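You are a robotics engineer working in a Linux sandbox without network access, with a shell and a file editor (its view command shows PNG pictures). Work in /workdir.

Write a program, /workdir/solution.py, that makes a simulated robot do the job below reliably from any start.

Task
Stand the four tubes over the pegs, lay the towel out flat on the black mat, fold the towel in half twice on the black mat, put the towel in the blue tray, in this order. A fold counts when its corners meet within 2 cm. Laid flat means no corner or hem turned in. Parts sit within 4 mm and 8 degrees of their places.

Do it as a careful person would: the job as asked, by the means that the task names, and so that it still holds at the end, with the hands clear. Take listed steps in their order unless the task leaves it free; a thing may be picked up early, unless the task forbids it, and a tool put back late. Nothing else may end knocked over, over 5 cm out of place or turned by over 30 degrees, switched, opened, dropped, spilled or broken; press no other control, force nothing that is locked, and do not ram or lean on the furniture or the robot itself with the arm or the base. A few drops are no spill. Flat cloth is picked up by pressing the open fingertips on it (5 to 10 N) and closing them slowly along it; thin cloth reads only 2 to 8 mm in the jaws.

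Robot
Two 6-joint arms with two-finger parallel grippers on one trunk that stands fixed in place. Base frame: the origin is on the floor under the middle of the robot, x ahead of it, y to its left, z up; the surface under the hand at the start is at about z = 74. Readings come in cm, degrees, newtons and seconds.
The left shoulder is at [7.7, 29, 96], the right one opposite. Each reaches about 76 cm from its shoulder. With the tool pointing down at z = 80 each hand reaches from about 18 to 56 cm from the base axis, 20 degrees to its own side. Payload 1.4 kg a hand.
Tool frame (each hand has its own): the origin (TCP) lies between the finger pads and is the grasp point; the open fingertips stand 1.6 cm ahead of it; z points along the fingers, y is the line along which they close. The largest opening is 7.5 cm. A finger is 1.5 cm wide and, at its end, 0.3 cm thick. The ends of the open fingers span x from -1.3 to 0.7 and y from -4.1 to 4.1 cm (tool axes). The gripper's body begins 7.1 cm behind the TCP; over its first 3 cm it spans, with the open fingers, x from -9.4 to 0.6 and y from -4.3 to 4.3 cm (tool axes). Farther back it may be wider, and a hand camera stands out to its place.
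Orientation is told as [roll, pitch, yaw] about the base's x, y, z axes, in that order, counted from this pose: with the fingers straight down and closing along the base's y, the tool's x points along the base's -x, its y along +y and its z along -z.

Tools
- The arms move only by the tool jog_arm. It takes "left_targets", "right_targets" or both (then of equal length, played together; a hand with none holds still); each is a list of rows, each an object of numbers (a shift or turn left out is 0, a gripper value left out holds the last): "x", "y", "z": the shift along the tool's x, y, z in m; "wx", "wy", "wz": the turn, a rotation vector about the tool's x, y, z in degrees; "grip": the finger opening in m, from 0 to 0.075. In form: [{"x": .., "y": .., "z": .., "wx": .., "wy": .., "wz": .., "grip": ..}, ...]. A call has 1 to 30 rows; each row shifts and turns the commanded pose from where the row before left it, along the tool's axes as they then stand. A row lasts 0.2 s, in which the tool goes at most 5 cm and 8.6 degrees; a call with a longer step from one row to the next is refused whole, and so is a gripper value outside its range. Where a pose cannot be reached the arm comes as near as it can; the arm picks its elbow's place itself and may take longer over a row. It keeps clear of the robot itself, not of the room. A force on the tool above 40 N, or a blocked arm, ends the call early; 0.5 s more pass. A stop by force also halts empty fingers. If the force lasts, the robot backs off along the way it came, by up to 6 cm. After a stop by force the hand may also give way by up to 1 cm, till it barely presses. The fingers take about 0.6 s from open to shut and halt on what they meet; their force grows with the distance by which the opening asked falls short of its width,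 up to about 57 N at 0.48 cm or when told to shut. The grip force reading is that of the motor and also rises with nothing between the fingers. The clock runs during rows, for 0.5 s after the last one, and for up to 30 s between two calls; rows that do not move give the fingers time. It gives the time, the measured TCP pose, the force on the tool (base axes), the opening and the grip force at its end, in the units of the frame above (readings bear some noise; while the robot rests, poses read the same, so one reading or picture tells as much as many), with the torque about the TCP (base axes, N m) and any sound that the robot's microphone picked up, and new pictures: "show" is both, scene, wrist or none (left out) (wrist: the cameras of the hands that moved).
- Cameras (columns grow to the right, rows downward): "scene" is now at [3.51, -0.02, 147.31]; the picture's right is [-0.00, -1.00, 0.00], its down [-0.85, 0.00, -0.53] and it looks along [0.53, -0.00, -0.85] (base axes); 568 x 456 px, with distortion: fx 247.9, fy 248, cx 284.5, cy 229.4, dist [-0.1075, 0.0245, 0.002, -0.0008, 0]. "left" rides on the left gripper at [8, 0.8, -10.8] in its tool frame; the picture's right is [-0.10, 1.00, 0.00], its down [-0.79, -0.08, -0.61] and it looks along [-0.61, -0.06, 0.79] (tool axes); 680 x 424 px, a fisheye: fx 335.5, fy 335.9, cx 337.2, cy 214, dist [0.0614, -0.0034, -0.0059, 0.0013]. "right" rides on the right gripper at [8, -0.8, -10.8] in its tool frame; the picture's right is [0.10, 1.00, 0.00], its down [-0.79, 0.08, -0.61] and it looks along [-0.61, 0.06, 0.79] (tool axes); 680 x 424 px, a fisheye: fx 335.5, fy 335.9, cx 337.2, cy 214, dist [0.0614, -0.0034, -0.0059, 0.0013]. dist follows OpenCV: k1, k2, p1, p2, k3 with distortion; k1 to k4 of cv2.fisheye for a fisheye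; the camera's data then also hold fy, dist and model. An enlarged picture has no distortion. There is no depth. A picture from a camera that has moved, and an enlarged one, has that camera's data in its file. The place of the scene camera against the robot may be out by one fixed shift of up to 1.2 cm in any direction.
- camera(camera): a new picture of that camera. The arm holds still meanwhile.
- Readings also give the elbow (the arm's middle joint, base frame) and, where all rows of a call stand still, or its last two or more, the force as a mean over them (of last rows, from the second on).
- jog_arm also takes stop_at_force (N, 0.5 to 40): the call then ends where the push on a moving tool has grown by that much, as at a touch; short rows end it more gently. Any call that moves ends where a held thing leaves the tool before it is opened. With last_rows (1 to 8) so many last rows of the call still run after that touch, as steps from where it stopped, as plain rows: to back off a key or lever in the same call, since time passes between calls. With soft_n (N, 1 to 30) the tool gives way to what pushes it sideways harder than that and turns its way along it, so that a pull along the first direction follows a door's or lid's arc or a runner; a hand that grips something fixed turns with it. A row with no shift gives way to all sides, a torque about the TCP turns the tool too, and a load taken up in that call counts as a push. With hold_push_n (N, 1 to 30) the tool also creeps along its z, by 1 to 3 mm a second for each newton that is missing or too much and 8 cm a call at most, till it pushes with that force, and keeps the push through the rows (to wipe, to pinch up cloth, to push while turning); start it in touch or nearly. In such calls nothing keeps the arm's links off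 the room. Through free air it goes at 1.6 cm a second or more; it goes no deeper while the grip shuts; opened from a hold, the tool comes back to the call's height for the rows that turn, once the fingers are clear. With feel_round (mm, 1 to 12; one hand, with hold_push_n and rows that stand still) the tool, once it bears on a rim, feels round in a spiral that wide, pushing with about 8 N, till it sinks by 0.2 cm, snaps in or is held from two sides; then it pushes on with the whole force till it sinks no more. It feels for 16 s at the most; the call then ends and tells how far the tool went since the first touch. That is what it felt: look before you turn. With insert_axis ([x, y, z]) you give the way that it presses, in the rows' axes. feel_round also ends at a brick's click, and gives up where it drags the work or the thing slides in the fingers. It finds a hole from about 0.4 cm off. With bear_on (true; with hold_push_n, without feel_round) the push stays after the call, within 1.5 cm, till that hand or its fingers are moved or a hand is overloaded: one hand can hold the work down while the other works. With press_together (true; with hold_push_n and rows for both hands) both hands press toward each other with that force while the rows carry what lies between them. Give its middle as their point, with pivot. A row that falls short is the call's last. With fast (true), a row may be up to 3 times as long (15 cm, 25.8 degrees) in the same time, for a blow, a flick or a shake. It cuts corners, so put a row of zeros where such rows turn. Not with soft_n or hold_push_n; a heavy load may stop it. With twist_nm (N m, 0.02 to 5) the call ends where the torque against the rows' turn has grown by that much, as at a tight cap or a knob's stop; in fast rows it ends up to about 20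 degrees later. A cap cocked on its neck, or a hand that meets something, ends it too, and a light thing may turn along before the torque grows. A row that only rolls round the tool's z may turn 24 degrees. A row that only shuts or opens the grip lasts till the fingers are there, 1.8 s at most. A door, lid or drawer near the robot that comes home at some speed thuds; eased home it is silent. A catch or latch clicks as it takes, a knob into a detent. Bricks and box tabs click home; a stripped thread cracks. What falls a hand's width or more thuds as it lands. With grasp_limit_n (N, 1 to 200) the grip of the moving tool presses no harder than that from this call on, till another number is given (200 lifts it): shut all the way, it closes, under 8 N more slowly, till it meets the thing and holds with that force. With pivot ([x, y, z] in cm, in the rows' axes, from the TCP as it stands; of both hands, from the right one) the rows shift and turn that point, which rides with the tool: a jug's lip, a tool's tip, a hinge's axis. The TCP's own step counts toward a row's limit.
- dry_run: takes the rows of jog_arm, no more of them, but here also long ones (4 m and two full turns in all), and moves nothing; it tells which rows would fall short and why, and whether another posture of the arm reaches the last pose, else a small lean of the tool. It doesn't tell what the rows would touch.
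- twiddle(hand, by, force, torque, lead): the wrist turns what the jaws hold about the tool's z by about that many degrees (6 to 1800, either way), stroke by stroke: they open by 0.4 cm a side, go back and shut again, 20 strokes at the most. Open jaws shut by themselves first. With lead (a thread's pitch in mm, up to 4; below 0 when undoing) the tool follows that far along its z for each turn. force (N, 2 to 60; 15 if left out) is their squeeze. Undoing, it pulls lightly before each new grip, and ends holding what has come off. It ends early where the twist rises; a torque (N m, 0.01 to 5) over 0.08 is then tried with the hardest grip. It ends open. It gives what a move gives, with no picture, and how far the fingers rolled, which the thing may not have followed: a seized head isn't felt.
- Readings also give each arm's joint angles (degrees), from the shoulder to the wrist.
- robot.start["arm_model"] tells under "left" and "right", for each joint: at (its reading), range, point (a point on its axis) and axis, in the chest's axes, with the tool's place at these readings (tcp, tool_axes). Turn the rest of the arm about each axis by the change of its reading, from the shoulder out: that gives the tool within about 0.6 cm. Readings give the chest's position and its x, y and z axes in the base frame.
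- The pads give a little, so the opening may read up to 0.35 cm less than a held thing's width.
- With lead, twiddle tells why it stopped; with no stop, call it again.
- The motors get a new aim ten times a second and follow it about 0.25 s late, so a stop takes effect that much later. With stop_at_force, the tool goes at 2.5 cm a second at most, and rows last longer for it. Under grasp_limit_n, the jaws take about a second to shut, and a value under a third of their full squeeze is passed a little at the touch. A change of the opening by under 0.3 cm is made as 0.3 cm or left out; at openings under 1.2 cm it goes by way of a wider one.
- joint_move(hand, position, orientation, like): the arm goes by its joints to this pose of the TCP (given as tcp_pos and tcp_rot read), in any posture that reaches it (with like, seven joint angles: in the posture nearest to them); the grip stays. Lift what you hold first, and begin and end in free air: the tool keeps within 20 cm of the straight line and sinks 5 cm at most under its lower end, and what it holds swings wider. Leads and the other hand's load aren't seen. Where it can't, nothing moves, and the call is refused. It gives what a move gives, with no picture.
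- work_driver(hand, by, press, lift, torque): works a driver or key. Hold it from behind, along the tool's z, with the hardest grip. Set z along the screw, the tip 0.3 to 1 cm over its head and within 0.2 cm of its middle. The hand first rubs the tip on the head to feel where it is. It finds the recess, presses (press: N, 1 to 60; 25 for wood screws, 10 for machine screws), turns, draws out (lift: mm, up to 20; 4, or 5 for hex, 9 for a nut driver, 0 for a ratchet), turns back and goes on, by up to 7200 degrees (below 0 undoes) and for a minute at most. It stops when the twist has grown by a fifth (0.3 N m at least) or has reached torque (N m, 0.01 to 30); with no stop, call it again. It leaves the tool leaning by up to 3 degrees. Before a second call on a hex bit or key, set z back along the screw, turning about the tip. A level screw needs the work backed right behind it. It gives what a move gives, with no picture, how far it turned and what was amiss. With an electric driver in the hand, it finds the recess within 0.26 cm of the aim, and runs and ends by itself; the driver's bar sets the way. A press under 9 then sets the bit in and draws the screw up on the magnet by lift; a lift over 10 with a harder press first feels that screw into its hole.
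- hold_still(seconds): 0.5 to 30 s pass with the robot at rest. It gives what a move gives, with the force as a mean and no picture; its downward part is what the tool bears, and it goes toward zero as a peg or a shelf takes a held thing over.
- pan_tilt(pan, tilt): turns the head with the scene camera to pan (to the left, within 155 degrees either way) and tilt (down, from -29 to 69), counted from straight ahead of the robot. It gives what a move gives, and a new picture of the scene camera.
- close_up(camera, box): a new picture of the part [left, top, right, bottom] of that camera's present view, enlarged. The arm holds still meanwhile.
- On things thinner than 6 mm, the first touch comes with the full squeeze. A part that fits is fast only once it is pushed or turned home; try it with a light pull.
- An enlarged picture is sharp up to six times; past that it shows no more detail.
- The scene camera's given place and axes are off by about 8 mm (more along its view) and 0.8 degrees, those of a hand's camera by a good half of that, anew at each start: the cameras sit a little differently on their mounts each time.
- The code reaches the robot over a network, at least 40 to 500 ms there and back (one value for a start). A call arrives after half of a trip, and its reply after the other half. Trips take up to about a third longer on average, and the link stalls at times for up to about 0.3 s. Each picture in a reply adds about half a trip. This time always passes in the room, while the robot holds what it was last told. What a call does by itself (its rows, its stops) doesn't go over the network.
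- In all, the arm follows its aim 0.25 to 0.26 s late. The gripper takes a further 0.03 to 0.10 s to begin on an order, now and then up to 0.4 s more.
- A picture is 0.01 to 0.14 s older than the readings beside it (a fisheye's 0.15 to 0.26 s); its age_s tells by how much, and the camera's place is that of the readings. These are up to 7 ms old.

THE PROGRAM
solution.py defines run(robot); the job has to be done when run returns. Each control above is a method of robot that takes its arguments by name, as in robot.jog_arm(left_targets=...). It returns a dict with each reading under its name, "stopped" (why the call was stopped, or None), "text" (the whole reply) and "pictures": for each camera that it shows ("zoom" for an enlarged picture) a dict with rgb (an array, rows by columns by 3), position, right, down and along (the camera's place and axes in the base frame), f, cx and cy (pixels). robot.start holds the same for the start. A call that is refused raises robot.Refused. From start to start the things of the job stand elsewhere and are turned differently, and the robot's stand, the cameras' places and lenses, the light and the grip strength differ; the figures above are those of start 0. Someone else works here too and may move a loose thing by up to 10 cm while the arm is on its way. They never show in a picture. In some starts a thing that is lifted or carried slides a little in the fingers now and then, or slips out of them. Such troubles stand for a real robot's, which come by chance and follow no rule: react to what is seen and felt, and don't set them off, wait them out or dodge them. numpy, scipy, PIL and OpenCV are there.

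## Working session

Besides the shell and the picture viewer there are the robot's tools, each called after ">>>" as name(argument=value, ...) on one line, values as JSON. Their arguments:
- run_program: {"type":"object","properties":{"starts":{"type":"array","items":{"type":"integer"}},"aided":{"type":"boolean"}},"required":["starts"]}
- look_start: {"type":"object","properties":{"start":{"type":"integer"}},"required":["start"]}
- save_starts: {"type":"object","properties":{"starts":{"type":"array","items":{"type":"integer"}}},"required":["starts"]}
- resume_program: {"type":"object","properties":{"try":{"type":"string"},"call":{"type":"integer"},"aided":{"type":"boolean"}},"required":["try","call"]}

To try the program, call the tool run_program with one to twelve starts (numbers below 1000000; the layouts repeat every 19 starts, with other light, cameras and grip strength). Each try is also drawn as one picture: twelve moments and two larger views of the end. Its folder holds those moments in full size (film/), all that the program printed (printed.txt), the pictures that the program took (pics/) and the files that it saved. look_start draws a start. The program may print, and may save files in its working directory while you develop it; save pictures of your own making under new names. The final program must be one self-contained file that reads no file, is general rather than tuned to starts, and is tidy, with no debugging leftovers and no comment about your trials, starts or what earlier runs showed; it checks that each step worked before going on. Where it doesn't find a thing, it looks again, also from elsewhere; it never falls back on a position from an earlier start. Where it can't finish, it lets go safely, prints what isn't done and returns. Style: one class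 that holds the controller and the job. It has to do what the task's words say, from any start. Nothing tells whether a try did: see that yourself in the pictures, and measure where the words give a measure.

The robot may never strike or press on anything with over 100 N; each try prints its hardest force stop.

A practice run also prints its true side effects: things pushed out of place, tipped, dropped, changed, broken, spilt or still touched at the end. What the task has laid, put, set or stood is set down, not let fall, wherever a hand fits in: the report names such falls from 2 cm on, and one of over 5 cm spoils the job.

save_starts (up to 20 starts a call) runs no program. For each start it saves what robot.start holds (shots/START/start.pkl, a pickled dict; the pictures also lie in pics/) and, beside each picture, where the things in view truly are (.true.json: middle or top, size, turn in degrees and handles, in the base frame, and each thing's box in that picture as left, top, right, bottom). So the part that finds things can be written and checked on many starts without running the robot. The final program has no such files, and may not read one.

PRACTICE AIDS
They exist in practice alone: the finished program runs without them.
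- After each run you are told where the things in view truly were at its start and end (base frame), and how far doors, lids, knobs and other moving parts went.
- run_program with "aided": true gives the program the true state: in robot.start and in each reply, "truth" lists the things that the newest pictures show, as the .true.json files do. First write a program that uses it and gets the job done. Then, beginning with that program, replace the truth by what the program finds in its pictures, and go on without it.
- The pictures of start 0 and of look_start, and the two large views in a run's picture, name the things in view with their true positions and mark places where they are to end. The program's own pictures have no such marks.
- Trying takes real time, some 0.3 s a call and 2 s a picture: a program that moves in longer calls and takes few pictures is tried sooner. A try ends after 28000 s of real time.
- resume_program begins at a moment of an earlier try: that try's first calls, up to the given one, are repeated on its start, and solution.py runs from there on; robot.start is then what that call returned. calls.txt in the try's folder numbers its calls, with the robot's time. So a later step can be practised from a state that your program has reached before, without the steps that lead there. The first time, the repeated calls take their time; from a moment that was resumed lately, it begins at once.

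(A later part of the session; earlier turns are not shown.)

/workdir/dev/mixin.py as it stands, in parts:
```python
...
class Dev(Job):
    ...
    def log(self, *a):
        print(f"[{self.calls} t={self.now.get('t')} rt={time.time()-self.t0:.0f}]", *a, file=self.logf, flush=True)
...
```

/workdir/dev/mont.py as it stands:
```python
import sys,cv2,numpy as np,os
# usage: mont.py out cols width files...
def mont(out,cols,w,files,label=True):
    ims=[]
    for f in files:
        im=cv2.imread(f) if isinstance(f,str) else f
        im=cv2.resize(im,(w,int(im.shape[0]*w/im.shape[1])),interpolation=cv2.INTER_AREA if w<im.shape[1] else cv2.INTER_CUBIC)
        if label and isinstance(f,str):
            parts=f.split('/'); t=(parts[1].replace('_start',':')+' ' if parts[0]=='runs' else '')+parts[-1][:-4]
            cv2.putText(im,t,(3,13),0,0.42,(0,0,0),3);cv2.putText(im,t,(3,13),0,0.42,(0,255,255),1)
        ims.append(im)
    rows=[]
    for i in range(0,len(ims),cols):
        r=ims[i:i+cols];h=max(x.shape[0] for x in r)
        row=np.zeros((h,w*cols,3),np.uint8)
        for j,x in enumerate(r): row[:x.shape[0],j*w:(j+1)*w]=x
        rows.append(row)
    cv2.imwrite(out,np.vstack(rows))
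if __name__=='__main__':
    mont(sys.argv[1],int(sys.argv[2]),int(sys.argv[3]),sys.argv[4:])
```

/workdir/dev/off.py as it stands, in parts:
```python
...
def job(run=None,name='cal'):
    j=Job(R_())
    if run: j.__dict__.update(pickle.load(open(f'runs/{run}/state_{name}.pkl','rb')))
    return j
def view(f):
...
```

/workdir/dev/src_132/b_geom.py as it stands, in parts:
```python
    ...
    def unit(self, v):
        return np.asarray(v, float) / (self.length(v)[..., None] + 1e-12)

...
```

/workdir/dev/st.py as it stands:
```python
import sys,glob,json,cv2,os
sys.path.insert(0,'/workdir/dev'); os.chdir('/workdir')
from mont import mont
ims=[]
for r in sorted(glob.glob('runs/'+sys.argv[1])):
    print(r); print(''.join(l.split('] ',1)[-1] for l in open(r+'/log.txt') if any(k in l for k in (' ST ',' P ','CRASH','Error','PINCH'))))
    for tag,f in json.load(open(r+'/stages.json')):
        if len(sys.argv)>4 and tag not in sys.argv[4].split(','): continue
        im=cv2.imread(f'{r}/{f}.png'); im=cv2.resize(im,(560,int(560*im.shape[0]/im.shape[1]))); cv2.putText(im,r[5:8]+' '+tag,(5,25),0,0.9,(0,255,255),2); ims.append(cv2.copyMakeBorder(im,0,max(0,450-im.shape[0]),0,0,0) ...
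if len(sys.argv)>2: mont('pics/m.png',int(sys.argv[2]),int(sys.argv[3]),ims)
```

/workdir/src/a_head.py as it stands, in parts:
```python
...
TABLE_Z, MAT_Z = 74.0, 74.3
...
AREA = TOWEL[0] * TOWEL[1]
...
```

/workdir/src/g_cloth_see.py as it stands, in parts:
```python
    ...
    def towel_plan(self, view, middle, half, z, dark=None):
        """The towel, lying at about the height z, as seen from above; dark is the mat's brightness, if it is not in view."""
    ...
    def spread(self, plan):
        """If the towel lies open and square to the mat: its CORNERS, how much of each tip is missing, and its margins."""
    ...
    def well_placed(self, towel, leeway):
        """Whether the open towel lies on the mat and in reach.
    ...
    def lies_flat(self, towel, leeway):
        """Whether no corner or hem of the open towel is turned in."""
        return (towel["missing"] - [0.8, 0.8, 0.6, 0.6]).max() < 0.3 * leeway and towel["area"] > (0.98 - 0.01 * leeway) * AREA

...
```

```bash
cd /workdir; cat > dev/t70.py <<'E'
exec(open('/workdir/dev/off.py').read())
import re
rows=[]
for r in sorted(glob.glob('runs/'+sys.argv[1])):
    j=job(r[5:],'tubes')
    for l in open(r+'/log.txt'):
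        m=re.search(r'shot (\S+) see (\[\[.*\]\]) ([\d.]+)',l)
        if not m or float(m[3])<0.93: continue
        v=view(r+'/'+m[1]); T=np.array(json.loads(m[2]))
        middle, half = j.mat[:2] + [3, 0], j.mat[3:] + [6, 2.5]
        plan=j.towel_plan(v,middle,half,MAT_Z+0.3); t=j.spread(plan)
        if t is None: print(r[-3:],m[1][2:6],m[3],'none',round(plan['area'])); continue
        F=t['corners']; T=T[np.linalg.norm(F[:,None]-T,axis=2).argmin(1)]
        inw=j.unit((F.mean(0)-F)*[1,1,0]); tin=((T-F)*inw).sum(1)
        lean=(F[2:] - F[:2]).mean(0) @ j.unit((F[::2] - F[1::2]).sum(0))
        print(r[-3:],m[1][2:6],f'{float(m[3]):.3f}',f"{plan['area']/AREA:.3f}",'miss',t['missing'].round(1),'tin',tin.round(1),'z',(T[:,2]-MAT_Z).round(1),'placed',j.well_placed(t,0.1),f'lean {lean:.1f} x {F[:,0].min():.1f} {F[:,0].max():.1f}','FLAT' if j.lies_flat(t,0.1) else '')
E
python3 dev/t70.py '141_*'
```

```text
144 0368 0.980 0.994 miss [-0.2  0.4  0.2 -0.2] tin [-0.3  0.4  0.3  0. ] z [0.5 1.  0.1 0.3] placed True lean 0.0 x 30.5 56.5 FLAT
144 0609 0.950 0.953 miss [1.6 0.7 0.7 0.1] tin [2.  1.5 0.9 0.2] z [1.7 1.1 0.1 0.1] placed True lean -1.0 x 27.9 54.3 
144 0631 0.960 0.964 miss [1.5 0.2 0.7 0.1] tin [1.1 0.3 0.9 0.2] z [2.3 0.9 0.1 0.1] placed True lean -1.1 x 27.6 54.3 
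144 0655 0.990 0.994 miss [0.4 0.6 0.  0.5] tin [ 1.2  0.6 -0.1  0.6] z [1.1 1.2 0.3 0.1] placed False lean 0.7 x 29.0 54.9 FLAT
144 0670 0.990 0.994 miss [ 0.4  0.5 -0.1  0.5] tin [ 1.2  0.6 -0.1  0.6] z [1.1 1.2 0.3 0.1] placed False lean 0.7 x 28.9 54.9 FLAT
144 0693 0.980 0.986 miss [0.6 0.9 0.6 0.1] tin [0.1 0.8 1.  0.1] z [1.2 1.3 0.1 0.1] placed True lean -0.8 x 28.0 54.5 
144 0715 0.990 0.993 miss [0.  0.2 0.5 0.1] tin [-0.4  0.3  0.9  0.1] z [1.1 1.1 0.1 0.1] placed True lean -0.9 x 28.0 54.4 FLAT
145 0302 0.990 0.992 miss [ 0.1  0.5  0.2 -0.2] tin [ 0.   0.5  0.1 -0.1] z [0.5 0.1 0.1 0.4] placed True lean -0.9 x 29.2 57.1 FLAT
145 0323 0.960 0.966 miss [ 0.   0.5  0.  -0.3] tin [ 0.   0.4 -0.3 -0.1] z [0.4 0.1 0.1 0.5] placed True lean -1.5 x 30.6 56.5 
145 0347 0.98 none 828
145 0368 0.990 0.993 miss [ 1.   0.4  0.7 -0.5] tin [ 0.4  0.2  1.1 -0.3] z [1.3 0.1 0.1 0.8] placed True lean -0.6 x 29.9 55.6 
145 0387 0.990 0.997 miss [ 0.6  0.4  0.7 -0.5] tin [ 0.3  0.4  1.1 -0.3] z [1.1 0.1 0.1 0.8] placed True lean -0.5 x 29.7 55.6 
145 0410 1.000 0.993 miss [ 0.9 -0.3  0.2  0.1] tin [ 1.6 -0.4  0.1  0.8] z [0.8 0.1 0.1 1.4] placed False lean 0.6 x 29.9 55.7 
145 0434 1.000 0.995 miss [ 1.2  0.4  0.7 -0.4] tin [ 0.7  0.2  0.9 -0.1] z [1.3 0.1 0.1 0.8] placed True lean -0.6 x 31.0 56.5 
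145 0456 1.000 0.999 miss [ 0.6  0.4  0.7 -0.4] tin [ 0.3  0.3  0.9 -0.1] z [1.2 0.1 0.1 0.8] placed True lean -0.5 x 30.9 56.5 
145 0479 1.000 0.984 miss [ 1.1 -0.2  0.1  0. ] tin [ 1.6 -0.2  0.   0.8] z [0.7 0.2 0.1 1.4] placed False lean 1.0 x 29.7 55.7 
145 0502 0.980 0.980 miss [ 1.3  0.4  0.9 -0.4] tin [ 0.6  0.2  1.3 -0.1] z [1.2 0.1 0.1 0.8] placed True lean -0.9 x 30.7 56.2 
145 0523 0.990 0.984 miss [ 0.9  0.3  0.9 -0.4] tin [ 0.4  0.2  1.3 -0.1] z [1.2 0.1 0.1 0.8] placed True lean -0.9 x 30.6 56.2 
145 0546 0.970 0.961 miss [ 1.  -0.2  0.1 -0.1] tin [ 1.5 -0.4  0.1  0.7] z [0.7 0.4 0.1 1.2] placed False lean 1.5 x 30.3 55.7 
145 0568 1.000 0.993 miss [ 0.9  0.4  0.6 -0.5] tin [ 0.3  0.2  0.9 -0.1] z [1.3 0.1 0.1 1. ] placed True lean -0.9 x 31.2 57.0 
145 0585 1.000 0.996 miss [ 0.8  0.4  0.7 -0.5] tin [ 0.2  0.4  0.9 -0.1] z [1.2 0.1 0.1 1. ] placed True lean -0.8 x 31.0 57.0 
146 0270 1.0 none 850
146 0292 0.990 0.989 miss [0.8 1.3 0.1 0.3] tin [0.5 2.  0.5 0.2] z [1.7 0.1 1.  0.3] placed True lean -0.7 x 29.8 56.5 
146 0313 0.990 0.997 miss [ 0.5  1.3 -0.   0.2] tin [0.3 2.5 0.5 0.2] z [1.3 0.1 1.  0.3] placed True lean -0.5 x 29.6 56.4 
146 0334 0.990 0.993 miss [ 0.4  1.3  0.8 -0. ] tin [0.2 2.5 1.  0.5] z [1.3 0.1 0.6 1. ] placed True lean -0.7 x 29.6 57.2 
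146 0353 0.990 0.996 miss [0.3 1.5 0.8 0.1] tin [0.1 2.7 1.  0.5] z [1.3 0.1 0.6 0.9] placed True lean -0.6 x 29.6 57.2 
146 0379 1.000 1.005 miss [ 1.   0.3 -0.2  0.9] tin [ 1.   0.3 -0.5  2. ] z [0.5 0.1 0.1 1.6] placed False lean 0.6 x 28.9 54.7 
146 0402 1.000 1.005 miss [1.2 0.6 0.2 0.2] tin [0.3 0.6 0.8 0.2] z [1.3 0.1 1.1 0.3] placed True lean -0.4 x 30.4 56.7 
146 0424 1.000 1.008 miss [0.5 0.4 0.1 0.2] tin [-0.2  0.5  0.8  0.3] z [1.3 0.1 1.1 0.3] placed True lean -0.4 x 30.4 56.8 FLAT
146 0643 0.97 none 832
146 0672 0.990 0.990 miss [1.  0.1 0.4 0.3] tin [0.4 0.2 1.  0.3] z [1.2 0.1 1.1 0.1] placed True lean -1.1 x 31.2 57.8 
146 0691 1.000 0.994 miss [0.7 0.1 0.4 0.3] tin [0.2 0.2 1.  0.3] z [1.2 0.1 1.1 0.1] placed True lean -1.2 x 31.1 57.8 FLAT
147 0401 0.990 0.990 miss [ 0.2  1.5 -0.2  0.4] tin [0.  0.9 0.1 0.4] z [0.1 1.3 0.3 0.1] placed False lean 1.2 x 29.4 55.9 
147 0425 1.000 1.005 miss [ 0.2  1.5 -0.2  0.1] tin [-0.1  1.7  0.3 -0. ] z [0.5 1.6 1.1 0.1] placed True lean -0.6 x 29.2 55.5 
147 0445 1.000 1.007 miss [ 0.2  0.9 -0.1  0.2] tin [-0.1  0.7  0.4  0. ] z [0.5 1.3 1.1 0.1] placed True lean -0.6 x 29.2 55.6 
147 0467 0.93 none 790
147 0488 0.990 0.995 miss [0.2 1.4 1.3 0.6] tin [-0.2  1.4  2.2  0.6] z [1.1 1.6 0.1 0.1] placed True lean -0.8 x 31.0 57.1 
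147 0508 0.990 0.996 miss [0.1 0.9 1.3 0.5] tin [-0.2  0.8  2.1  0.5] z [1.1 1.3 0.1 0.1] placed True lean -0.9 x 31.1 57.0 
147 0530 0.970 0.967 miss [0.2 0.8 1.3 1.5] tin [-0.   0.8  2.1  2. ] z [1.3 1.3 0.1 0.1] placed True lean -1.4 x 31.4 57.4 
147 0549 0.960 0.966 miss [0.2 0.7 1.3 1.5] tin [-0.   0.7  2.   2. ] z [1.3 1.2 0.1 0.1] placed True lean -1.5 x 31.4 57.4 
147 0572 1.000 1.007 miss [-0.3  1.3  1.   0.7] tin [-0.4  1.   1.4  0.6] z [0.6 2.  0.1 0.1] placed True lean -0.6 x 30.3 57.0 
147 0593 1.000 1.011 miss [-0.3  0.5  1.   0.7] tin [-0.4  0.3  1.4  0.6] z [0.6 1.  0.1 0.1] placed True lean -0.7 x 30.3 57.0 
147 0614 0.970 0.977 miss [ 0.9  1.3 -0.2  0.3] tin [ 1.6  1.1 -0.2  0.2] z [0.9 1.5 0.1 0.1] placed False lean 1.2 x 30.4 55.9 
147 0638 0.990 0.998 miss [0.4 1.1 1.  0.4] tin [0.3 1.2 1.8 0.4] z [1.3 1.3 0.1 0.1] placed True lean -0.6 x 29.2 55.9 
147 0660 0.990 1.000 miss [0.4 0.6 1.  0.5] tin [0.3 0.6 1.8 0.5] z [1.3 1.1 0.1 0.1] placed True lean -0.6 x 29.2 55.9 
147 0681 0.990 0.990 miss [ 0.8  1.2 -0.2  0.5] tin [ 1.4  0.9 -0.1  0.4] z [0.8 1.4 0.1 0.1] placed False lean 1.0 x 31.2 57.4 
147 0712 1.000 1.009 miss [0.2 1.6 1.1 0.4] tin [0.1 2.4 1.7 0.4] z [1.  1.2 0.1 0.1] placed True lean -0.8 x 31.1 57.2 
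147 0731 1.000 1.012 miss [0.3 0.9 1.1 0.4] tin [0.2 0.9 1.7 0.4] z [1.  1.4 0.1 0.1] placed True lean -0.8 x 31.0 57.2 
147 0755 0.990 0.993 miss [ 0.8  0.3 -0.3  0.6] tin [ 1.7  0.3 -0.1  0.6] z [0.7 1.1 0.1 0.1] placed False lean 0.9 x 31.4 57.0 
147 0779 0.990 0.997 miss [0.4 1.4 1.1 0.2] tin [0.  1.5 1.8 0.2] z [0.7 1.6 0.1 0.1] placed True lean -0.7 x 29.2 55.5 
147 0797 0.990 0.999 miss [0.5 1.  1.1 0.2] tin [0.1 1.  1.8 0.2] z [0.7 1.5 0.1 0.1] placed True lean -0.8 x 29.1 55.5 
147 0822 0.980 0.997 miss [0.7 0.8 0.2 0.6] tin [1.5 1.  0.1 0.7] z [0.6 1.4 0.1 0.1] placed False lean 0.8 x 31.7 57.7 FLAT
148 0305 0.990 0.991 miss [ 1.4  0.4 -0.1  0.8] tin [ 0.9 -0.1 -0.1  1.2] z [1.3 0.6 0.1 0.8] placed False lean 0.6 x 30.2 57.1 
148 0326 0.990 0.981 miss [ 0.7  0.4  0.4 -0.2] tin [ 0.5 -0.   0.1 -0.1] z [1.6 0.4 0.2 0.5] placed True lean -0.7 x 30.6 57.5 FLAT
148 0347 0.990 0.985 miss [ 0.2  0.4  0.4 -0.2] tin [ 0.1  0.   0.1 -0.1] z [0.5 0.4 0.2 0.5] placed True lean -0.7 x 30.3 57.5 FLAT
148 0681 0.95 none 809
148 0707 0.990 0.984 miss [1.7 1.  0.2 0.1] tin [ 1.9 -0.  -0.1  0.7] z [1.8 1.2 0.1 1.2] placed False lean 0.8 x 31.1 57.2 
148 0730 1.000 1.001 miss [ 0.9  0.1  0.8 -0.2] tin [ 0.5 -0.1  0.7 -0.2] z [1.2 0.1 0.1 0.2] placed True lean -0.7 x 30.4 56.6 
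148 0752 1.000 1.003 miss [ 0.5  0.3  0.8 -0.2] tin [ 0.3 -0.   0.7 -0.2] z [0.9 0.1 0.1 0.2] placed True lean -0.6 x 30.4 56.7 
148 0775 1.000 0.982 miss [ 1.7  1.   0.2 -0.3] tin [2.1 0.1 0.1 0.2] z [1.6 1.3 0.1 1. ] placed False lean 0.7 x 30.6 56.0 
148 0827 0.980 0.987 miss [1.1 1.2 0.1 0.1] tin [ 1.6  0.1 -0.1  0.9] z [1.  1.3 0.1 1.4] placed False lean 0.7 x 31.9 57.2 
149 0265 0.97 none 834
149 0288 1.000 1.011 miss [ 0.2  1.   0.7 -0.3] tin [ 0.3  1.8  0.5 -0. ] z [0.6 0.8 0.1 0.8] placed True lean -0.7 x 28.6 55.3 
149 0309 1.000 1.013 miss [ 0.2  0.7  0.7 -0.3] tin [0.3 0.7 0.5 0. ] z [0.6 1.2 0.1 0.8] placed True lean -0.6 x 28.4 55.3 
149 0324 0.970 0.986 miss [0.2 0.7 0.5 0.6] tin [0.3 0.7 0.4 1.3] z [0.4 1.2 0.2 0.1] placed True lean -1.3 x 29.3 55.9 FLAT
149 0346 0.970 0.987 miss [0.2 0.7 0.4 0.5] tin [0.3 0.7 0.4 1.2] z [0.4 1.1 0.2 0.1] placed True lean -1.2 x 29.3 55.8 FLAT
149 0467 1.0 none 854
149 0490 1.000 1.028 miss [-0.2 -0.2 -0.2  0.2] tin [ 0.  -0.1  0.3  0.1] z [0.5 0.4 1.  0.1] placed False lean 0.4 x 28.4 54.6 FLAT
149 0523 1.000 1.013 miss [-0.1  1.1 -0.1 -0.2] tin [-0.2  1.7 -0.1 -0.1] z [0.2 1.  0.1 0.1] placed True lean -0.5 x 28.7 55.3 
149 0543 1.000 1.014 miss [-0.1  0.6 -0.1 -0.3] tin [-0.1  0.5 -0.1 -0.2] z [0.2 1.2 0.1 0.1] placed True lean -0.5 x 28.7 55.3 FLAT
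150 0270 0.98 none 825
150 0296 1.0 none 849
150 0319 1.0 none 839
150 0340 0.97 none 808
150 0362 0.990 1.000 miss [ 0.7  0.1 -0.2  0.4] tin [ 0.3 -0.1 -0.2  0.5] z [0.8 0.4 0.6 0.6] placed False lean 0.5 x 31.0 57.2 FLAT
150 0386 0.990 0.985 miss [-0.2  0.5  0.5 -0.1] tin [-0.5  0.4  0.1 -0.2] z [0.9 0.8 0.1 0.6] placed True lean -0.4 x 31.1 56.5 FLAT
150 0688 0.980 0.970 miss [ 0.9  0.5  0.8 -0.2] tin [ 0.1  0.7  0.8 -0.1] z [1.5 0.5 0.3 0.6] placed False lean -1.0 x 30.1 56.2 
150 0713 1.000 0.987 miss [ 1.1  0.2 -0.1  0.2] tin [ 1.1  0.1 -0.7  0.9] z [1.3 0.3 0.1 1.2] placed False lean 0.7 x 31.8 58.0 
151 0262 0.990 1.019 miss [ 0.9 -0.2  0.3  0.5] tin [ 1.2 -0.3  0.3  0.9] z [1.  0.1 0.1 0.1] placed True lean -0.0 x 27.6 55.6 
151 0281 0.990 1.020 miss [ 0.5 -0.2  0.3  0.5] tin [ 0.7 -0.3  0.3  0.9] z [0.8 0.1 0.1 0.1] placed True lean -0.0 x 27.6 55.6 FLAT
151 0534 0.94 none 818
151 0559 1.000 1.015 miss [ 0.6  0.1 -0.   0.3] tin [0.9 0.2 0.2 1. ] z [0.9 0.1 0.1 1. ] placed False lean 1.0 x 28.7 55.2 FLAT
151 0582 0.990 1.002 miss [ 0.3  0.4  0.4 -0.3] tin [0.2 0.3 0.6 0.1] z [0.8 0.4 0.1 0.6] placed True lean -1.0 x 27.3 53.6 FLAT
152 0300 0.970 0.976 miss [1.1 1.2 1.1 0.1] tin [0.3 1.4 1.1 0. ] z [1.3 1.4 0.3 0.7] placed True lean -0.5 x 31.3 57.2 
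152 0320 0.970 0.982 miss [0.4 1.  1.1 0.1] tin [0.  0.9 1.2 0. ] z [1.  1.4 0.3 0.7] placed True lean -0.5 x 31.2 57.1 
152 0341 0.970 0.958 miss [0.8 0.5 0.4 0.6] tin [1.3 0.  0.2 0.3] z [1.6 1.2 0.1 0.1] placed False lean 0.8 x 30.0 54.7 
152 0362 0.990 0.980 miss [ 1.2  1.5  1.1 -0. ] tin [ 0.5  1.2  1.9 -0.1] z [1.3 1.3 0.1 0.2] placed True lean -0.9 x 31.4 57.0 
152 0382 0.990 0.987 miss [ 0.4  1.   1.1 -0. ] tin [ 0.1  0.8  1.9 -0.1] z [1.  1.3 0.1 0.2] placed True lean -0.9 x 31.5 57.0 
152 0403 0.97 none 809
152 0425 0.990 0.975 miss [ 1.   1.3  1.1 -0.1] tin [ 0.6  0.9  2.1 -0.2] z [1.3 1.3 0.5 0.2] placed True lean -0.8 x 31.2 57.1 
152 0446 0.990 0.984 miss [ 0.4  0.8  1.1 -0.1] tin [-0.1  0.5  2.2 -0.2] z [1.1 1.3 0.5 0.2] placed True lean -0.8 x 31.2 57.1 
152 0469 0.970 0.955 miss [0.8 0.5 0.2 0.7] tin [ 1.7 -0.2  0.   0.2] z [1.3 1.3 0.1 0.1] placed False lean 0.6 x 31.7 56.5 
152 0492 0.980 0.967 miss [ 1.2  1.5  0.9 -0.2] tin [ 0.3  1.   2.1 -0.3] z [1.3 1.3 0.7 0.2] placed True lean -0.9 x 31.3 56.7 
152 0513 0.990 0.977 miss [ 0.2  0.8  0.9 -0.2] tin [-0.1  0.6  2.2 -0.3] z [1.  1.3 0.7 0.2] placed True lean -0.9 x 31.3 56.7 
152 0536 0.970 0.951 miss [ 0.6  0.7 -0.   0.6] tin [ 1.6 -0.  -0.2  0.2] z [1.3 1.3 0.1 0.1] placed False lean 0.8 x 31.7 56.0 
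152 0559 0.990 0.972 miss [ 1.3  1.3  0.6 -0.1] tin [ 0.4  0.9  2.2 -0.4] z [1.4 1.2 0.6 0.2] placed True lean -0.9 x 31.9 57.1 
152 0581 1.000 0.983 miss [ 0.2  0.8  0.6 -0.1] tin [-0.1  0.5  2.1 -0.3] z [0.9 1.3 0.6 0.2] placed True lean -0.9 x 31.8 57.1 FLAT
153 0272 0.990 1.002 miss [ 0.3  0.4 -0.1  0.4] tin [0.2 0.4 0.1 0.1] z [0.6 0.8 0.5 0.1] placed True lean -0.3 x 29.3 57.2 FLAT
153 0517 1.0 none 848
153 0540 0.980 0.977 miss [ 0.7 -0.3  0.4  1.2] tin [ 0.1 -0.3  0.2  2.3] z [1.1 0.1 0.1 0.1] placed False lean 0.5 x 30.9 57.0 
153 0560 0.980 0.986 miss [ 0.8  0.2 -0.   1. ] tin [ 0.2 -0.   0.   2.3] z [1.3 1.5 0.1 0.2] placed False lean 0.4 x 30.5 56.4 
153 0573 0.970 0.982 miss [0.8 0.2 0.6 1.1] tin [0.2 0.2 1.4 2.1] z [1.3 1.1 0.1 0.1] placed False lean 1.1 x 30.2 56.8 
153 0594 0.970 0.972 miss [0.4 0.3 0.  0.8] tin [ 0.3  0.3 -0.1  1.7] z [1.1 0.1 0.1 0.1] placed False lean 1.1 x 29.1 56.2 
153 0620 1.000 1.002 miss [ 1.4  1.   0.2 -0.3] tin [0.6 1.3 0.2 0. ] z [1.3 1.6 0.1 0.6] placed True lean -0.9 x 30.9 56.8 
153 0643 1.000 1.006 miss [ 0.6  0.6  0.2 -0.3] tin [ 0.3  0.5  0.2 -0. ] z [1.1 1.3 0.1 0.6] placed True lean -0.9 x 30.9 56.8 FLAT
154 0301 0.980 0.977 miss [ 0.5  1.  -0.1  0.6] tin [ 0.3  0.5 -0.2  0.5] z [0.5 1.5 0.1 0.1] placed False lean 0.8 x 31.4 56.6 
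154 0323 0.980 0.976 miss [ 0.1  1.3  0.4 -0.1] tin [ 0.   1.8  0.4 -0.1] z [0.2 0.9 0.1 0.7] placed True lean -1.0 x 32.4 58.3 
154 0343 0.990 0.990 miss [ 0.1  0.4  0.5 -0.1] tin [ 0.   0.3  0.4 -0.1] z [0.2 0.7 0.1 0.7] placed True lean -0.7 x 31.5 58.3 FLAT
154 0362 0.980 0.977 miss [0.1 0.5 0.5 0. ] tin [-0.   0.4  0.4  0.1] z [0.2 0.7 0.1 1. ] placed True lean -0.7 x 31.7 58.3 
154 0384 0.980 0.970 miss [1.2 0.  0.1 0.4] tin [ 1.9 -0.5  0.1  0.3] z [1.3 0.8 0.1 0.1] placed False lean 0.8 x 31.6 56.7 
154 0430 0.970 0.968 miss [ 1.3 -0.2  0.1  0.9] tin [ 2.  -0.4 -0.1  1.4] z [1.3 0.2 0.1 0.1] placed False lean 1.0 x 32.0 57.3 
154 0476 0.990 0.980 miss [ 1.3 -0.2 -0.   0.9] tin [ 1.7 -0.2 -0.1  1.4] z [1.2 0.3 0.1 0.1] placed False lean 0.9 x 31.8 57.4 
154 0502 1.000 0.994 miss [ 1.4  0.9  0.5 -0.4] tin [ 0.7  1.3  0.7 -0.2] z [1.4 0.9 0.1 0.9] placed True lean -0.8 x 31.9 57.4 
154 0523 1.000 1.002 miss [ 0.5  0.3  0.6 -0.4] tin [ 0.1  0.2  0.8 -0.2] z [1.2 0.7 0.1 0.9] placed True lean -0.8 x 31.9 57.4 FLAT
155 0244 0.98 none 826
155 0267 0.94 none 789
155 0288 0.93 none 777
155 0312 1.000 0.995 miss [-0.1  1.3  0.8  0.1] tin [-0.1  1.1  1.4 -0.1] z [0.6 1.4 0.1 0.6] placed True lean -0.6 x 30.2 56.0 
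155 0331 1.000 0.999 miss [-0.1  0.6  0.8  0.1] tin [-0.1  0.2  1.4 -0.1] z [0.6 1.1 0.1 0.6] placed True lean -0.6 x 30.2 56.0 
155 0354 0.980 0.971 miss [1.6 1.3 0.2 0.2] tin [1.7 0.4 0.  0.1] z [1.1 1.3 0.1 0.1] placed False lean 1.4 x 27.7 54.2 
155 0375 0.990 0.972 miss [0.9 0.9 0.9 0.1] tin [0.5 0.2 1.5 0.3] z [1.3 1.3 0.1 0.5] placed True lean -0.3 x 29.4 57.1 
155 0396 1.000 0.983 miss [0.3 0.8 0.8 0.1] tin [0.3 0.2 1.4 0.2] z [1.  1.2 0.1 0.5] placed True lean -0.4 x 29.0 57.1 
155 0422 0.970 0.963 miss [1.6 1.7 0.2 0.2] tin [2.  0.3 0.1 0.1] z [1.5 1.3 0.1 0.1] placed False lean 1.0 x 29.5 55.6 
155 0448 0.990 0.976 miss [ 1.2  1.2  0.8 -0.1] tin [ 0.7  0.7  0.9 -0.1] z [1.4 1.3 0.1 0.4] placed True lean -0.4 x 30.0 56.4 
155 0469 0.990 0.986 miss [ 0.5  0.7  0.7 -0.1] tin [ 0.2  0.2  0.9 -0. ] z [1.2 1.2 0.1 0.4] placed True lean -0.6 x 29.8 56.5 
155 0495 0.980 0.981 miss [ 1.1  1.1 -0.   0.3] tin [ 1.5  0.6 -0.1 -0. ] z [1.1 1.3 0.1 0.1] placed False lean 0.7 x 30.4 56.5 
155 0519 0.97 none 813
155 0544 0.98 none 830
155 0573 0.980 0.970 miss [0.9 1.3 1.3 0.1] tin [0.7 1.  1.8 0.2] z [1.3 1.3 0.1 0.5] placed False lean -0.2 x 27.7 56.3 
155 0599 0.980 0.963 miss [1.  1.5 0.4 0.5] tin [1.3 0.1 0.3 0.2] z [1.1 1.2 0.1 0.1] placed False lean 0.6 x 30.3 55.6 
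155 0625 0.990 0.987 miss [ 1.1  1.   0.7 -0.2] tin [ 0.7  1.4  0.9 -0.1] z [1.3 1.2 0.1 0.6] placed True lean -0.6 x 30.1 55.5 
155 0646 1.000 0.997 miss [ 0.6  0.4  0.7 -0.2] tin [ 0.2  0.2  0.8 -0.2] z [1.3 0.9 0.1 0.6] placed True lean -0.6 x 30.0 55.5 
```

```bash
cd /workdir; python3 dev/st.py '14[2-6]_*' | grep -v 'P slide' | cut -c1-170
```

```text
runs/142_start1Traceback (most recent call last):
  File "/workdir/dev/st.py", line 6, in <module>
    print(r); print(''.join(l.split('] ',1)[-1] for l in open(r+'/log.txt') if any(k in l for k in (' ST ',' P ','CRASH','Error','PINCH'))))
                                                         ~~~~^^^^^^^^^^^^^^
FileNotFoundError: [Errno 2] No such file or directory: 'runs/142_start1/log.txt'
```

```bash
cd /workdir; python3 dev/st.py '14[3-6]_*144' | grep -v 'P slide' | grep -v PINCH | cut -c1-170; cat dev/e49.py dev/e50.py dev/e51.py 2>/dev/null | head -60
```

```text
runs/144_start144
ST before   L1 ( 0.0, 0.0, 0.7) ( 0.4, 0.6, 0.1) ( 0.7,32.5, 0.8) ( 1.1,33.6,-0.3) 3-4 (-0.4,-1.1, 1.1) tip-4 (-12.8,11.0,20.1) w 0.53 pair 33.6
ST gather   L1 ( 0.0, 0.0, 0.7) ( 0.4, 0.6, 0.1) ( 1.6,32.3, 1.2) ( 2.1,33.4,-0.1) 3-4 (-0.5,-1.1, 1.3) tip-4 ( 5.4,-3.3,-0.5) w 0.34 pair 33.5
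ST peel0    L1 ( 0.0, 0.0, 0.7) ( 0.4, 0.6, 0.1) ( 1.4,30.7, 3.2) ( 2.8,32.1, 2.6) 3-4 (-1.4,-1.4, 0.6) tip-4 ( 4.5,-3.9,-1.3) w 0.34 pair 32.3
ST peel1    L1 ( 0.0, 0.0, 0.7) ( 0.4, 0.6, 0.1) ( 1.0,26.7, 5.2) ( 4.3,29.9, 3.5) 3-4 (-3.3,-3.2, 1.7) tip-4 ( 3.0,-4.3,-1.0) w 0.34 pair 30.4
ST peel2    L1 ( 0.0, 0.0, 0.7) ( 0.4, 0.6, 0.1) ( 0.7,19.9, 5.2) ( 2.7,25.0, 3.8) 3-4 (-2.0,-5.1, 1.4) tip-4 ( 4.4,-3.8,-0.7) w 0.34 pair 25.4
ST peel3    L1 ( 0.0, 0.0, 0.6) ( 0.4, 0.4, 0.2) ( 1.4, 5.4, 4.1) ( 1.8,12.0, 3.4) 3-4 (-0.4,-6.6, 0.7) tip-4 ( 4.8,-3.5,-0.4) w 0.34 pair 12.6
ST peel4    L1 ( 0.0, 0.0, 0.6) ( 0.6,-0.6, 0.0) ( 1.0, 1.7, 0.0) ( 1.1, 7.6, 0.7) 3-4 (-0.1,-5.9,-0.7) tip-4 ( 5.2,-3.0,-0.1) w 0.34 pair 8.2
ST peel5    L1 ( 0.0, 0.0, 0.6) ( 0.6,-0.6, 0.1) ( 1.6,-0.5, 0.8) ( 1.6, 6.1, 0.4) 3-4 ( 0.0,-6.6, 0.4) tip-4 ( 4.9,-3.1, 0.7) w 0.34 pair 6.8
ST release  L1 ( 0.0,-0.1, 0.4) ( 0.6,-0.5, 0.1) ( 1.0,-0.6, 0.0) ( 1.0, 0.2, 2.6) 3-4 ( 0.0,-0.8,-2.6) tip-4 (-12.5,44.7,17.2) w 3.02 pair 2.8

runs/145_start144
ST release  L1 ( 0.0,-0.1, 0.4) ( 0.5,-0.1, 0.0) ( 1.4,-1.0,-0.2) ( 0.8,-0.1, 2.7) 3-4 ( 0.6,-0.9,-2.9) tip-4 (-12.1,44.8,17.2) w 3.02 pair 3.1
P est ( 0.7,-0.5, 0.0) 1.0 true ( 0.8,-0.1, 3.1)
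ST mid      L1 ( 0.0,-0.1, 0.3) ( 0.5,-0.1, 0.0) ( 1.4,-0.9,-0.1) ( 0.9,-0.4, 2.1) 3-4 ( 0.5,-0.5,-2.2) tip-4 (-12.2,45.0,17.7) w 7.39 pair 2.3
P est ( 0.4,-0.2, 0.0) 1.0 true ( 0.9,-0.4, 2.4)
ST corner   L1 ( 0.0,-0.1, 0.3) ( 0.5,-0.3, 0.1) ( 0.5,-0.9,-0.2) ( 0.0,-0.1, 1.0) 3-4 ( 0.5,-0.8,-1.2) tip-4 (-11.4,44.8,19.1) w 5.98 pair 1.5
P est ( 0.3, 0.1, 0.0) 1.0 true ( 0.0,-0.2, 1.3)
ST drag     L1 ( 0.0,-0.1, 0.2) ( 0.5,-0.3, 0.2) ( 0.4,-0.9,-0.1) ( 0.2,-0.8, 1.2) 3-4 ( 0.2,-0.1,-1.3) tip-4 (-11.5,45.4,19.0) w 0.61 pair 1.5
P est ( 0.5,-0.5, 0.0) 1.0 true ( 0.2,-0.9, 1.4)
ST drag     L1 ( 0.0,-0.1, 0.3) ( 0.5,-0.3, 0.1) ( 0.6,-0.9,-0.1) ( 0.9,-0.9, 1.1) 3-4 (-0.3,-0.0,-1.2) tip-4 (-12.1,45.6,18.9) w 0.61 pair 1.7
P est ( 1.0,-0.4, 0.0) 1.0 true ( 0.9,-0.9, 1.4)
CRASH Traceback (most recent call last):
TypeError: 'NoneType' object is not subscriptable

runs/146_start144
ST release  L1 ( 0.0,-0.1, 0.5) ( 0.6,-0.1, 0.1) ( 0.5,-1.1,-0.4) ( 0.9, 0.0, 2.9) 3-4 (-0.4,-1.1,-3.3) tip-4 (-12.4,44.7,16.9) w 3.02 pair 3.5
ST corner   L1 ( 0.0,-0.1, 0.4) ( 0.5,-0.1, 0.1) ( 0.2,-1.2,-0.3) (-0.3,-0.0, 1.0) 3-4 ( 0.5,-1.2,-1.3) tip-4 (-11.1,44.9,18.9) w 6.01 pair 1.8
P 1.6 0.6 12 4 0
ST lift     L1 ( 0.0,-0.1, 0.3) ( 0.6,-0.1, 0.2) ( 0.2,-1.2,-0.2) (-1.1, 0.4, 1.2) 3-4 ( 1.3,-1.6,-1.4) tip-4 ( 5.9,14.0, 0.6) w 0.25 pair 2.5
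ST down     L1 (-0.8, 7.1, 0.3) ( 0.5,-0.2, 0.1) ( 0.1,-1.3,-0.2) (-1.6, 0.8, 0.9) 3-4 ( 1.7,-2.1,-1.1) tip-4 (-9.5,37.1,19.1) w 2.96 pair 2.9
P 1.6 0.6 20 4 1.5
ST lift     L1 (-0.8, 7.1, 0.3) ( 0.5,-0.2, 0.1) ( 0.2,-1.2,-0.2) (-1.6, 0.8, 0.9) 3-4 ( 1.8,-2.0,-1.1) tip-4 ( 8.5,14.1, 1.0) w 0.23 pair 2.9
ST down     L1 (-0.7,13.9, 0.3) ( 0.5,-0.2, 0.1) ( 0.2,-1.2,-0.2) (-1.5, 0.8, 0.9) 3-4 ( 1.7,-2.0,-1.1) tip-4 (-9.4,30.3,19.2) w 3.02 pair 2.8
P 2.2 0.6 12 4 -1.5
ST lift     L1 (-0.7,13.9, 0.4) ( 0.5,-0.2, 0.1) ( 0.0,-0.9,-0.3) (-2.6, 2.0,-0.3) 3-4 ( 2.6,-2.9, 0.0) tip-4 ( 6.6,13.1, 1.9) w 0.21 pair 3.9
ST down     L1 (-2.0,21.1, 0.4) ( 0.5,-0.6, 0.1) (-0.1,-1.1,-0.3) (-3.1, 3.0,-0.3) 3-4 ( 3.0,-4.1, 0.0) tip-4 (-6.7,20.9,20.1) w 3.0 pair 5.1

SRC=132; HAND2='left'
V={137:dict(a=8,deep=3.5,extra=3.4),138:dict(a=6.4,deep=2.3,extra=2.3),139:dict(a=6.4,deep=5.2,extra=5.0),140:dict(a=9.5,deep=3.5,extra=3.4)}
def main(j):
    begin(j); self=j; left,right=j.towel['corners'][:2]; P=V[j.run_no]; j.log('P',P)
    along = self.unit(right - left); away=np.cross(UP, along); at=right+[5,6,0]
    holds = {"left": self.hold("left", left + P["a"] * away, along, P['deep'], 0.8, 3, offs=[0])}
    self.gather(holds)
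    start = np.r_[self.tip("left")[:2], MAT_Z]
    self.lift(holds, 0.8); j.log('P w',j.now['left_width'])
    end = right + (start - left) - ((start - left) @ along + P["extra"]) * along - 0.15 * AHEAD
    self.fold_over(holds, {"left": (start, end)}, PEEL, 0)
    self.release("left"); self.park('left'); stage(j,'release',at)
    self.smooth({"left": (right + P['a']*away - 5.5 * along + 0.4 * UP, along)}, 7.4, 4, 7); self.park('left'); stage(j,'mid',at)
    out=self.unit(2*along-away)
    self.smooth({"left": (right - 4.8*out + 0.5 * UP, out)}, 6.0, 3.5, 5)
    self.park("left"); stage(j,'corner',at)
SRC=141; HAND2='left'
def main(j):
    begin(j); self=j; left,right=j.towel['corners'][:2]; at=right+[5,6,0]
    along = self.unit(right - left); away=np.cross(UP, along); stage(j,'before',left+[3,-3,0])
    holds = {"left": self.hold("left", left + 6.4 * away, along, 3.5, 0.8, 3, offs=[0])}
    self.gather(holds); stage(j,'gather',wrist=True)
    start = np.r_[self.tip("left")[:2], MAT_Z]
    self.lift(holds, 0.8)
    end = right + (start - left) @ away * away - 3.4 * along - 0.15 * AHEAD
    for k in range(6):
        self.fold_over(holds, {"left": (start, end)}, PEEL[k:k+1], 0); stage(j,f'peel{k}')
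    self.release("left"); self.park('left'); stage(j,'release',at)
SRC=141; HAND2='left'
def slide(self, holds, ways, openings, force, push):
        self.press(holds, force); H=holds['left']; B=np.c_[self.unit(ways['left']*[1,1,0]),np.cross(UP,self.unit(ways['left']*[1,1,0])),UP]; t0=H['tip']; tr=[(self.tip('left')-t0)@B]
        along = {hand: self.unit(way * [1, 1, 0]) for hand, way in ways.items()}
        tips = {hand: hold["tip"] + (self.tip(hand) - hold["tip"]) @ along[hand] * along[hand] for hand, hold in holds.items()}
        pushes = dict.fromkeys(holds, push)
        for opening in openings:
            tips = {hand: tip + ways[hand] / len(openings) for hand, tip in tips.items()}
            paths = {hand: [self.joints_for(hand, self.at_tip(tips[hand], hold["frame"]))] for hand, hold in holds.items()}
            forces = {hand: pushes[hand] * along[hand] - force * UP for hand in holds}
            try:
                self.follow(paths, dict.fromkeys(holds, opening), forces=forces)
            except Blocked:
                self.follow(paths, dict.fromkeys(holds, opening), forces=forces)
            for hand in holds:
                pushes[hand] = np.clip(pushes[hand] + 3 * (tips[hand] - self.tip(hand)) @ along[hand], -force, 2 * force)
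            tr.append((self.tip('left')-tips['left'])@B)
        a=self.tip('left')
        self.follow({hand: [self.joints_for(hand, self.at_tip(self.tip(hand), hold["frame"]))] for hand, hold in holds.items()})
        self.log('P slide',*map(fm,tr),'relax',fm((self.tip('left')-a)@B),round(pushes['left'],1))
Dev.slide=slide
HIGH=((0.07, 0.08, 0), (0.17, 0.12, 0.1), (0.33, 0.14, 0.4), (0.85, 0.14, 1), (1.0, 0.12, 1), (1, 0, 1))
def fold2(self,way,extra=3.4,side=0.15):
    left,right=self.towel['corners'][:2]; along = self.unit(right - left); away=np.cross(UP, along)
    holds = {"left": self.hold("left", left + 6.4 * away, along, 3.5, 0.8, 3, offs=[0])}
    self.gather(holds); start = np.r_[self.tip("left")[:2], MAT_Z]; self.lift(holds, 0.8)
    end = right + (start - left) @ away * away - extra * along - side * AHEAD
    self.fold_over(holds, {"left": (start, end)}, way, 0)
    self.release("left"); self.park('left'); stage(self,'release',right+[5,6,0]); return right,along,away
def est(j,target):
    plan=j.see_towel(MAT_Z+0.7); tip,seen=j.top_corner(plan,SIDES[[0,3]],j.towel['margins'][[0,2]]); j.log('P est',fm(tip-target),seen,'true',fm(layers(j)[3]-target)); return tip,plan
def main(j):
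```

```bash
cd /workdir; grep -B6 'MISS' runs/141_*/log.txt | grep -E 'PINCH|MISS' | cut -c1-260; grep -A1 -h '"tag": "flat"' runs/141_*/log.txt >/dev/null; for r in runs/141_*; do awk '/"tag": "flat"/{n=2} /PINCH/{if(n>0){n--; print FILENAME, $0}}' $r/log.txt; done | sed -E 's/runs.141_start//; s/.log.txt \[[^]]*\]//; s/ z \[.*x \[[^]]*\]//' | cut -c1-200
```

```text
runs/141_start144/log.txt-[826 t=1359.1 rt=2126] PINCH False room -0.3 at [33.53 -0.83 74.37] left tip [33.27 -1.61 76.44] err [-0.18  0.08 -0.16] z [-0.01 -0.09 -1.  ] x [-1.   -0.01  0.01] F [ 0.   1.8 -3.5] w 0.02 g 0.0
runs/141_start144/log.txt:[831 t=1368.8 rt=2132] MISS tray
runs/141_start145/log.txt-[317 t=594.6 rt=877] PINCH False room 0.1 at [56.11  7.59 74.3 ] left tip [55.27  8.51 76.93] err [-0.09  0.32 -0.12] z [-0.08 -0.47 -0.88] x [-0.1  -0.87  0.48] F [-7.1 -0.2  0.5] w 0.0 g 43.2
runs/141_start145/log.txt-[317 t=594.6 rt=877] PINCH False room 4.7 at [ 53.89 -22.31  74.3 ] right tip [ 52.52 -21.95  75.21] err [-0.09 -0.14 -0.34] z [-0.04 -0.   -1.  ] x [-0.12 -0.99  0.  ] F [ 0.7  0.  -4.4] w 0.26 g 8.9
runs/141_start145/log.txt:[322 t=609.5 rt=891] MISS fold1
runs/141_start153/log.txt-[768 t=1267.3 rt=2175] PINCH False room 0.5 at [37.36 -5.05 74.37] left tip [37.37 -5.88 76.29] err [ 0.01  0.09 -0.34] z [-0.18 -0.08 -0.98] x [-0.98  0.01  0.18] F [ 7.5 -6.  -2.5] w 0.04 g 0.1
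runs/141_start153/log.txt:[773 t=1277.1 rt=2184] MISS tray
runs/141_start154/log.txt-[356 t=588.8 rt=883] PINCH False room 0.2 at [57.35 14.07 74.3 ] left tip [55.98 14.67 76.16] err [-0.1   0.05 -0.21] z [-0.06 -0.47 -0.88] x [-0.06 -0.88  0.48] F [-4.3 -1.  -2.4] w 0.0 g 35.2
runs/141_start154/log.txt-[356 t=588.8 rt=883] PINCH False room 4.4 at [ 56.09 -15.49  74.3 ] right tip [ 54.59 -15.17  74.97] err [-0.28 -0.11 -0.63] z [ 0.    0.5  -0.87] x [-0.09 -0.86 -0.49] F [ 3.6 -0.4 -3.3] w 0.2 g 51.2
runs/141_start154/log.txt:[361 t=602.8 rt=895] MISS fold1
runs/141_start154/log.txt-[629 t=1075.7 rt=1511] PINCH False room 0.4 at [38.4   0.78 74.37] left tip [38.15  0.35 76.41] err [-0.14  0.2  -0.16] z [-0.19 -0.08 -0.98] x [-0.98  0.01  0.19] F [ 0.9 -0.6 -4.4] w 0.0 g 39.5
runs/141_start154/log.txt:[634 t=1085.2 rt=1516] MISS tray
144 PINCH True room 3.8 at [55.51 15.17 74.3 ] left tip [54.08 15.29 75.55] err [-0.21  0.11 -0.41] F [-2.6 -0.1 -4.7] w 0.13 g 56.9
144 PINCH True room 2.5 at [ 54.48 -15.26  74.3 ] right tip [ 53.3  -14.13  76.12] err [0.02 0.27 0.11] F [-1.1 -1.4 -3. ] w 0.19 g 56.9
144 PINCH True room 4.4 at [53.48 13.66 74.3 ] left tip [52.09 14.01 75.06] err [-0.15  0.23 -0.52] F [-1.   0.  -4.8] w 0.21 g 7.6
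144 PINCH True room 3.3 at [ 52.42 -16.8   74.3 ] right tip [ 50.76 -15.87  75.07] err [-0.19  0.09 -0.42] F [ 1.6 -0.6 -3.9] w 0.21 g 56.8
145 PINCH False room 0.1 at [56.11  7.59 74.3 ] left tip [55.27  8.51 76.93] err [-0.09  0.32 -0.12] F [-7.1 -0.2  0.5] w 0.0 g 43.2
145 PINCH False room 4.7 at [ 53.89 -22.31  74.3 ] right tip [ 52.52 -21.95  75.21] err [-0.09 -0.14 -0.34] F [ 0.7  0.  -4.4] w 0.26 g 8.9
145 PINCH True room 2.8 at [56.05  9.76 74.3 ] left tip [54.74 10.4  75.54] err [ 0.1   0.14 -0.13] F [-0.4 -1.5 -3.9] w 0.22 g 6.6
145 PINCH True room 4.5 at [ 55.46 -20.33  74.3 ] right tip [ 53.85 -19.7   75.5 ] err [-0.31  0.09 -0.32] F [-1.9 -1.5 -3.4] w 0.26 g 6.1
146 PINCH True room 3.8 at [55.81 16.83 74.3 ] left tip [54.09 16.7  74.97] err [-0.21  0.03 -0.5 ] F [ 2.4  0.7 -4.1] w 0.2 g 6.7
146 PINCH True room 0.7 at [ 54.95 -13.39  74.3 ] right tip [ 53.26 -13.21  75.13] err [-0.1  -0.02 -0.25] F [ 0.1 -1.1 -4.4] w 0.2 g 59.1
146 PINCH True room 4.0 at [55.96 16.99 74.3 ] left tip [54.29 17.03 75.18] err [-0.2   0.11 -0.3 ] F [-2.4  1.2 -4.4] w 0.28 g 10.3
146 PINCH True room 0.8 at [ 56.84 -12.69  74.3 ] right tip [ 55.15 -12.74  75.24] err [-0.16 -0.14 -0.31] F [-3.7 -0.9 -3.2] w 0.25 g 8.9
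148 PINCH True room 4.4 at [54.95 16.92 74.3 ] left tip [53.49 17.35 75.27] err [-0.11  0.11 -0.34] F [ 1.5 -2.1 -4.2] w 0.28 g 6.1
148 PINCH True room 2.5 at [ 56.53 -13.29  74.3 ] right tip [ 55.21 -13.11  75.67] err [-0.08 -0.01  0.08] F [-5.7 -1.7 -3.7] w 0.21 g 53.5
149 PINCH True room 6.0 at [53.83 17.72 74.3 ] left tip [52.83 18.54 75.93] err [-0.04  0.3   0.33] F [-4.4 -0.1 -3.3] w 0.14 g 49.8
149 PINCH True room 1.0 at [ 54.81 -12.49  74.3 ] right tip [ 53.6  -12.79  75.4 ] err [-0.08 -0.1  -0.3 ] F [-0.9  0.5 -3.6] w 1.92 g 49.9
149 PINCH True room 3.6 at [54.34 16.41 74.3 ] left tip [52.88 16.82 75.69] err [0.14 0.28 0.11] F [-0.3 -0.4 -3. ] w 0.28 g 12.3
149 PINCH True room 1.7 at [ 53.56 -13.9   74.3 ] right tip [ 51.88 -12.81  75.63] err [-0.57  0.23 -0.35] F [-0.4 -0.8 -4.5] w 0.17 g 50.0
150 PINCH True room 4.9 at [55.41 15.1  74.3 ] left tip [53.68 15.64 75.11] err [-0.08  0.14 -0.42] F [ 3.  -2.5 -4.1] w 0.18 g 19.1
150 PINCH True room 2.1 at [ 55.62 -14.93  74.3 ] right tip [ 54.16 -14.6   75.26] err [-0.05  0.17 -0.3 ] F [-1.7 -0.8 -3.4] w 0.25 g 12.2
151 PINCH True room 5.0 at [52.72 20.01 74.3 ] left tip [51.12 19.45 75.89] err [-0.29 -0.07 -0.25] F [-1.3  1.7 -4.7] w 0.26 g 8.6
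151 PINCH True room 1.1 at [ 54.65 -10.1   74.3 ] right tip [53.53 -9.63 75.84] err [-0.09  0.07 -0.12] F [ 2.5 -1.  -4. ] w 0.21 g 9.0
151 PINCH True room 4.0 at [52.7  16.06 74.3 ] left tip [51.32 15.97 75.43] err [-0.22  0.04 -0.3 ] F [-1.4  0.5 -3.3] w 0.26 g 8.9
151 PINCH True room 2.3 at [ 51.99 -14.3   74.3 ] right tip [ 50.75 -12.59  76.29] err [0.1  0.27 0.21] F [-13.3  -7.8   0.5] w 0.18 g 16.7
152 PINCH True room 2.7 at [56.17 14.98 74.3 ] left tip [54.54 14.73 75.28] err [-0.19 -0.13 -0.26] F [-1.5  0.6 -4.5] w 0.19 g 56.8
152 PINCH True room 3.9 at [ 56.11 -14.81  74.3 ] right tip [ 54.15 -14.57  75.2 ] err [-0.48 -0.04 -0.62] F [-0.7 -0.1 -3.8] w 0.21 g 56.8
153 PINCH True room 3.5 at [56.22  7.73 74.3 ] left tip [55.    8.26 75.64] err [0.1  0.03 0.05] F [ 9.4 -2.7 -3.3] w 0.18 g 54.9
153 PINCH True room 2.2 at [ 54.12 -22.25  74.3 ] right tip [ 52.37 -22.04  75.08] err [-0.16 -0.15 -0.33] F [-0.5  0.6 -4.3] w 0.22 g 54.7
153 PINCH True room 4.4 at [55.64  9.77 74.3 ] left tip [54.21  9.75 75.6 ] err [-0.03  0.   -0.13] F [ 1.8  0.  -3.8] w 0.26 g 7.7
153 PINCH True room 2.0 at [ 55.85 -20.35  74.3 ] right tip [ 54.39 -20.12  75.55] err [0.09 0.01 0.14] F [-1.4 -0.5 -3.9] w 0.26 g 9.9
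154 PINCH False room 0.2 at [57.35 14.07 74.3 ] left tip [55.98 14.67 76.16] err [-0.1   0.05 -0.21] F [-4.3 -1.  -2.4] w 0.0 g 35.2
154 PINCH False room 4.4 at [ 56.09 -15.49  74.3 ] right tip [ 54.59 -15.17  74.97] err [-0.28 -0.11 -0.63] F [ 3.6 -0.4 -3.3] w 0.2 g 51.2
154 PINCH True room 2.5 at [56.47 15.43 74.3 ] left tip [55.33 14.89 76.34] err [-0.03 -0.15  0.18] F [-2.6  1.2 -3.8] w 0.24 g 8.5
154 PINCH True room 2.4 at [ 56.39 -14.57  74.3 ] right tip [ 54.87 -14.07  75.44] err [-0.41  0.09 -0.49] F [ 4.8  0.  -4.1] w 0.24 g 6.7
155 PINCH True room 4.4 at [54.52 14.25 74.3 ] left tip [53.02 14.24 75.47] err [-0.4   0.08 -0.52] F [-2.2  1.1 -4.8] w 0.18 g 53.9
155 PINCH True room 3.6 at [ 54.61 -15.98  74.3 ] right tip [ 52.75 -15.27  75.47] err [-0.21  0.24 -0.08] F [-3.1 -1.8 -4.1] w 0.21 g 53.7
```

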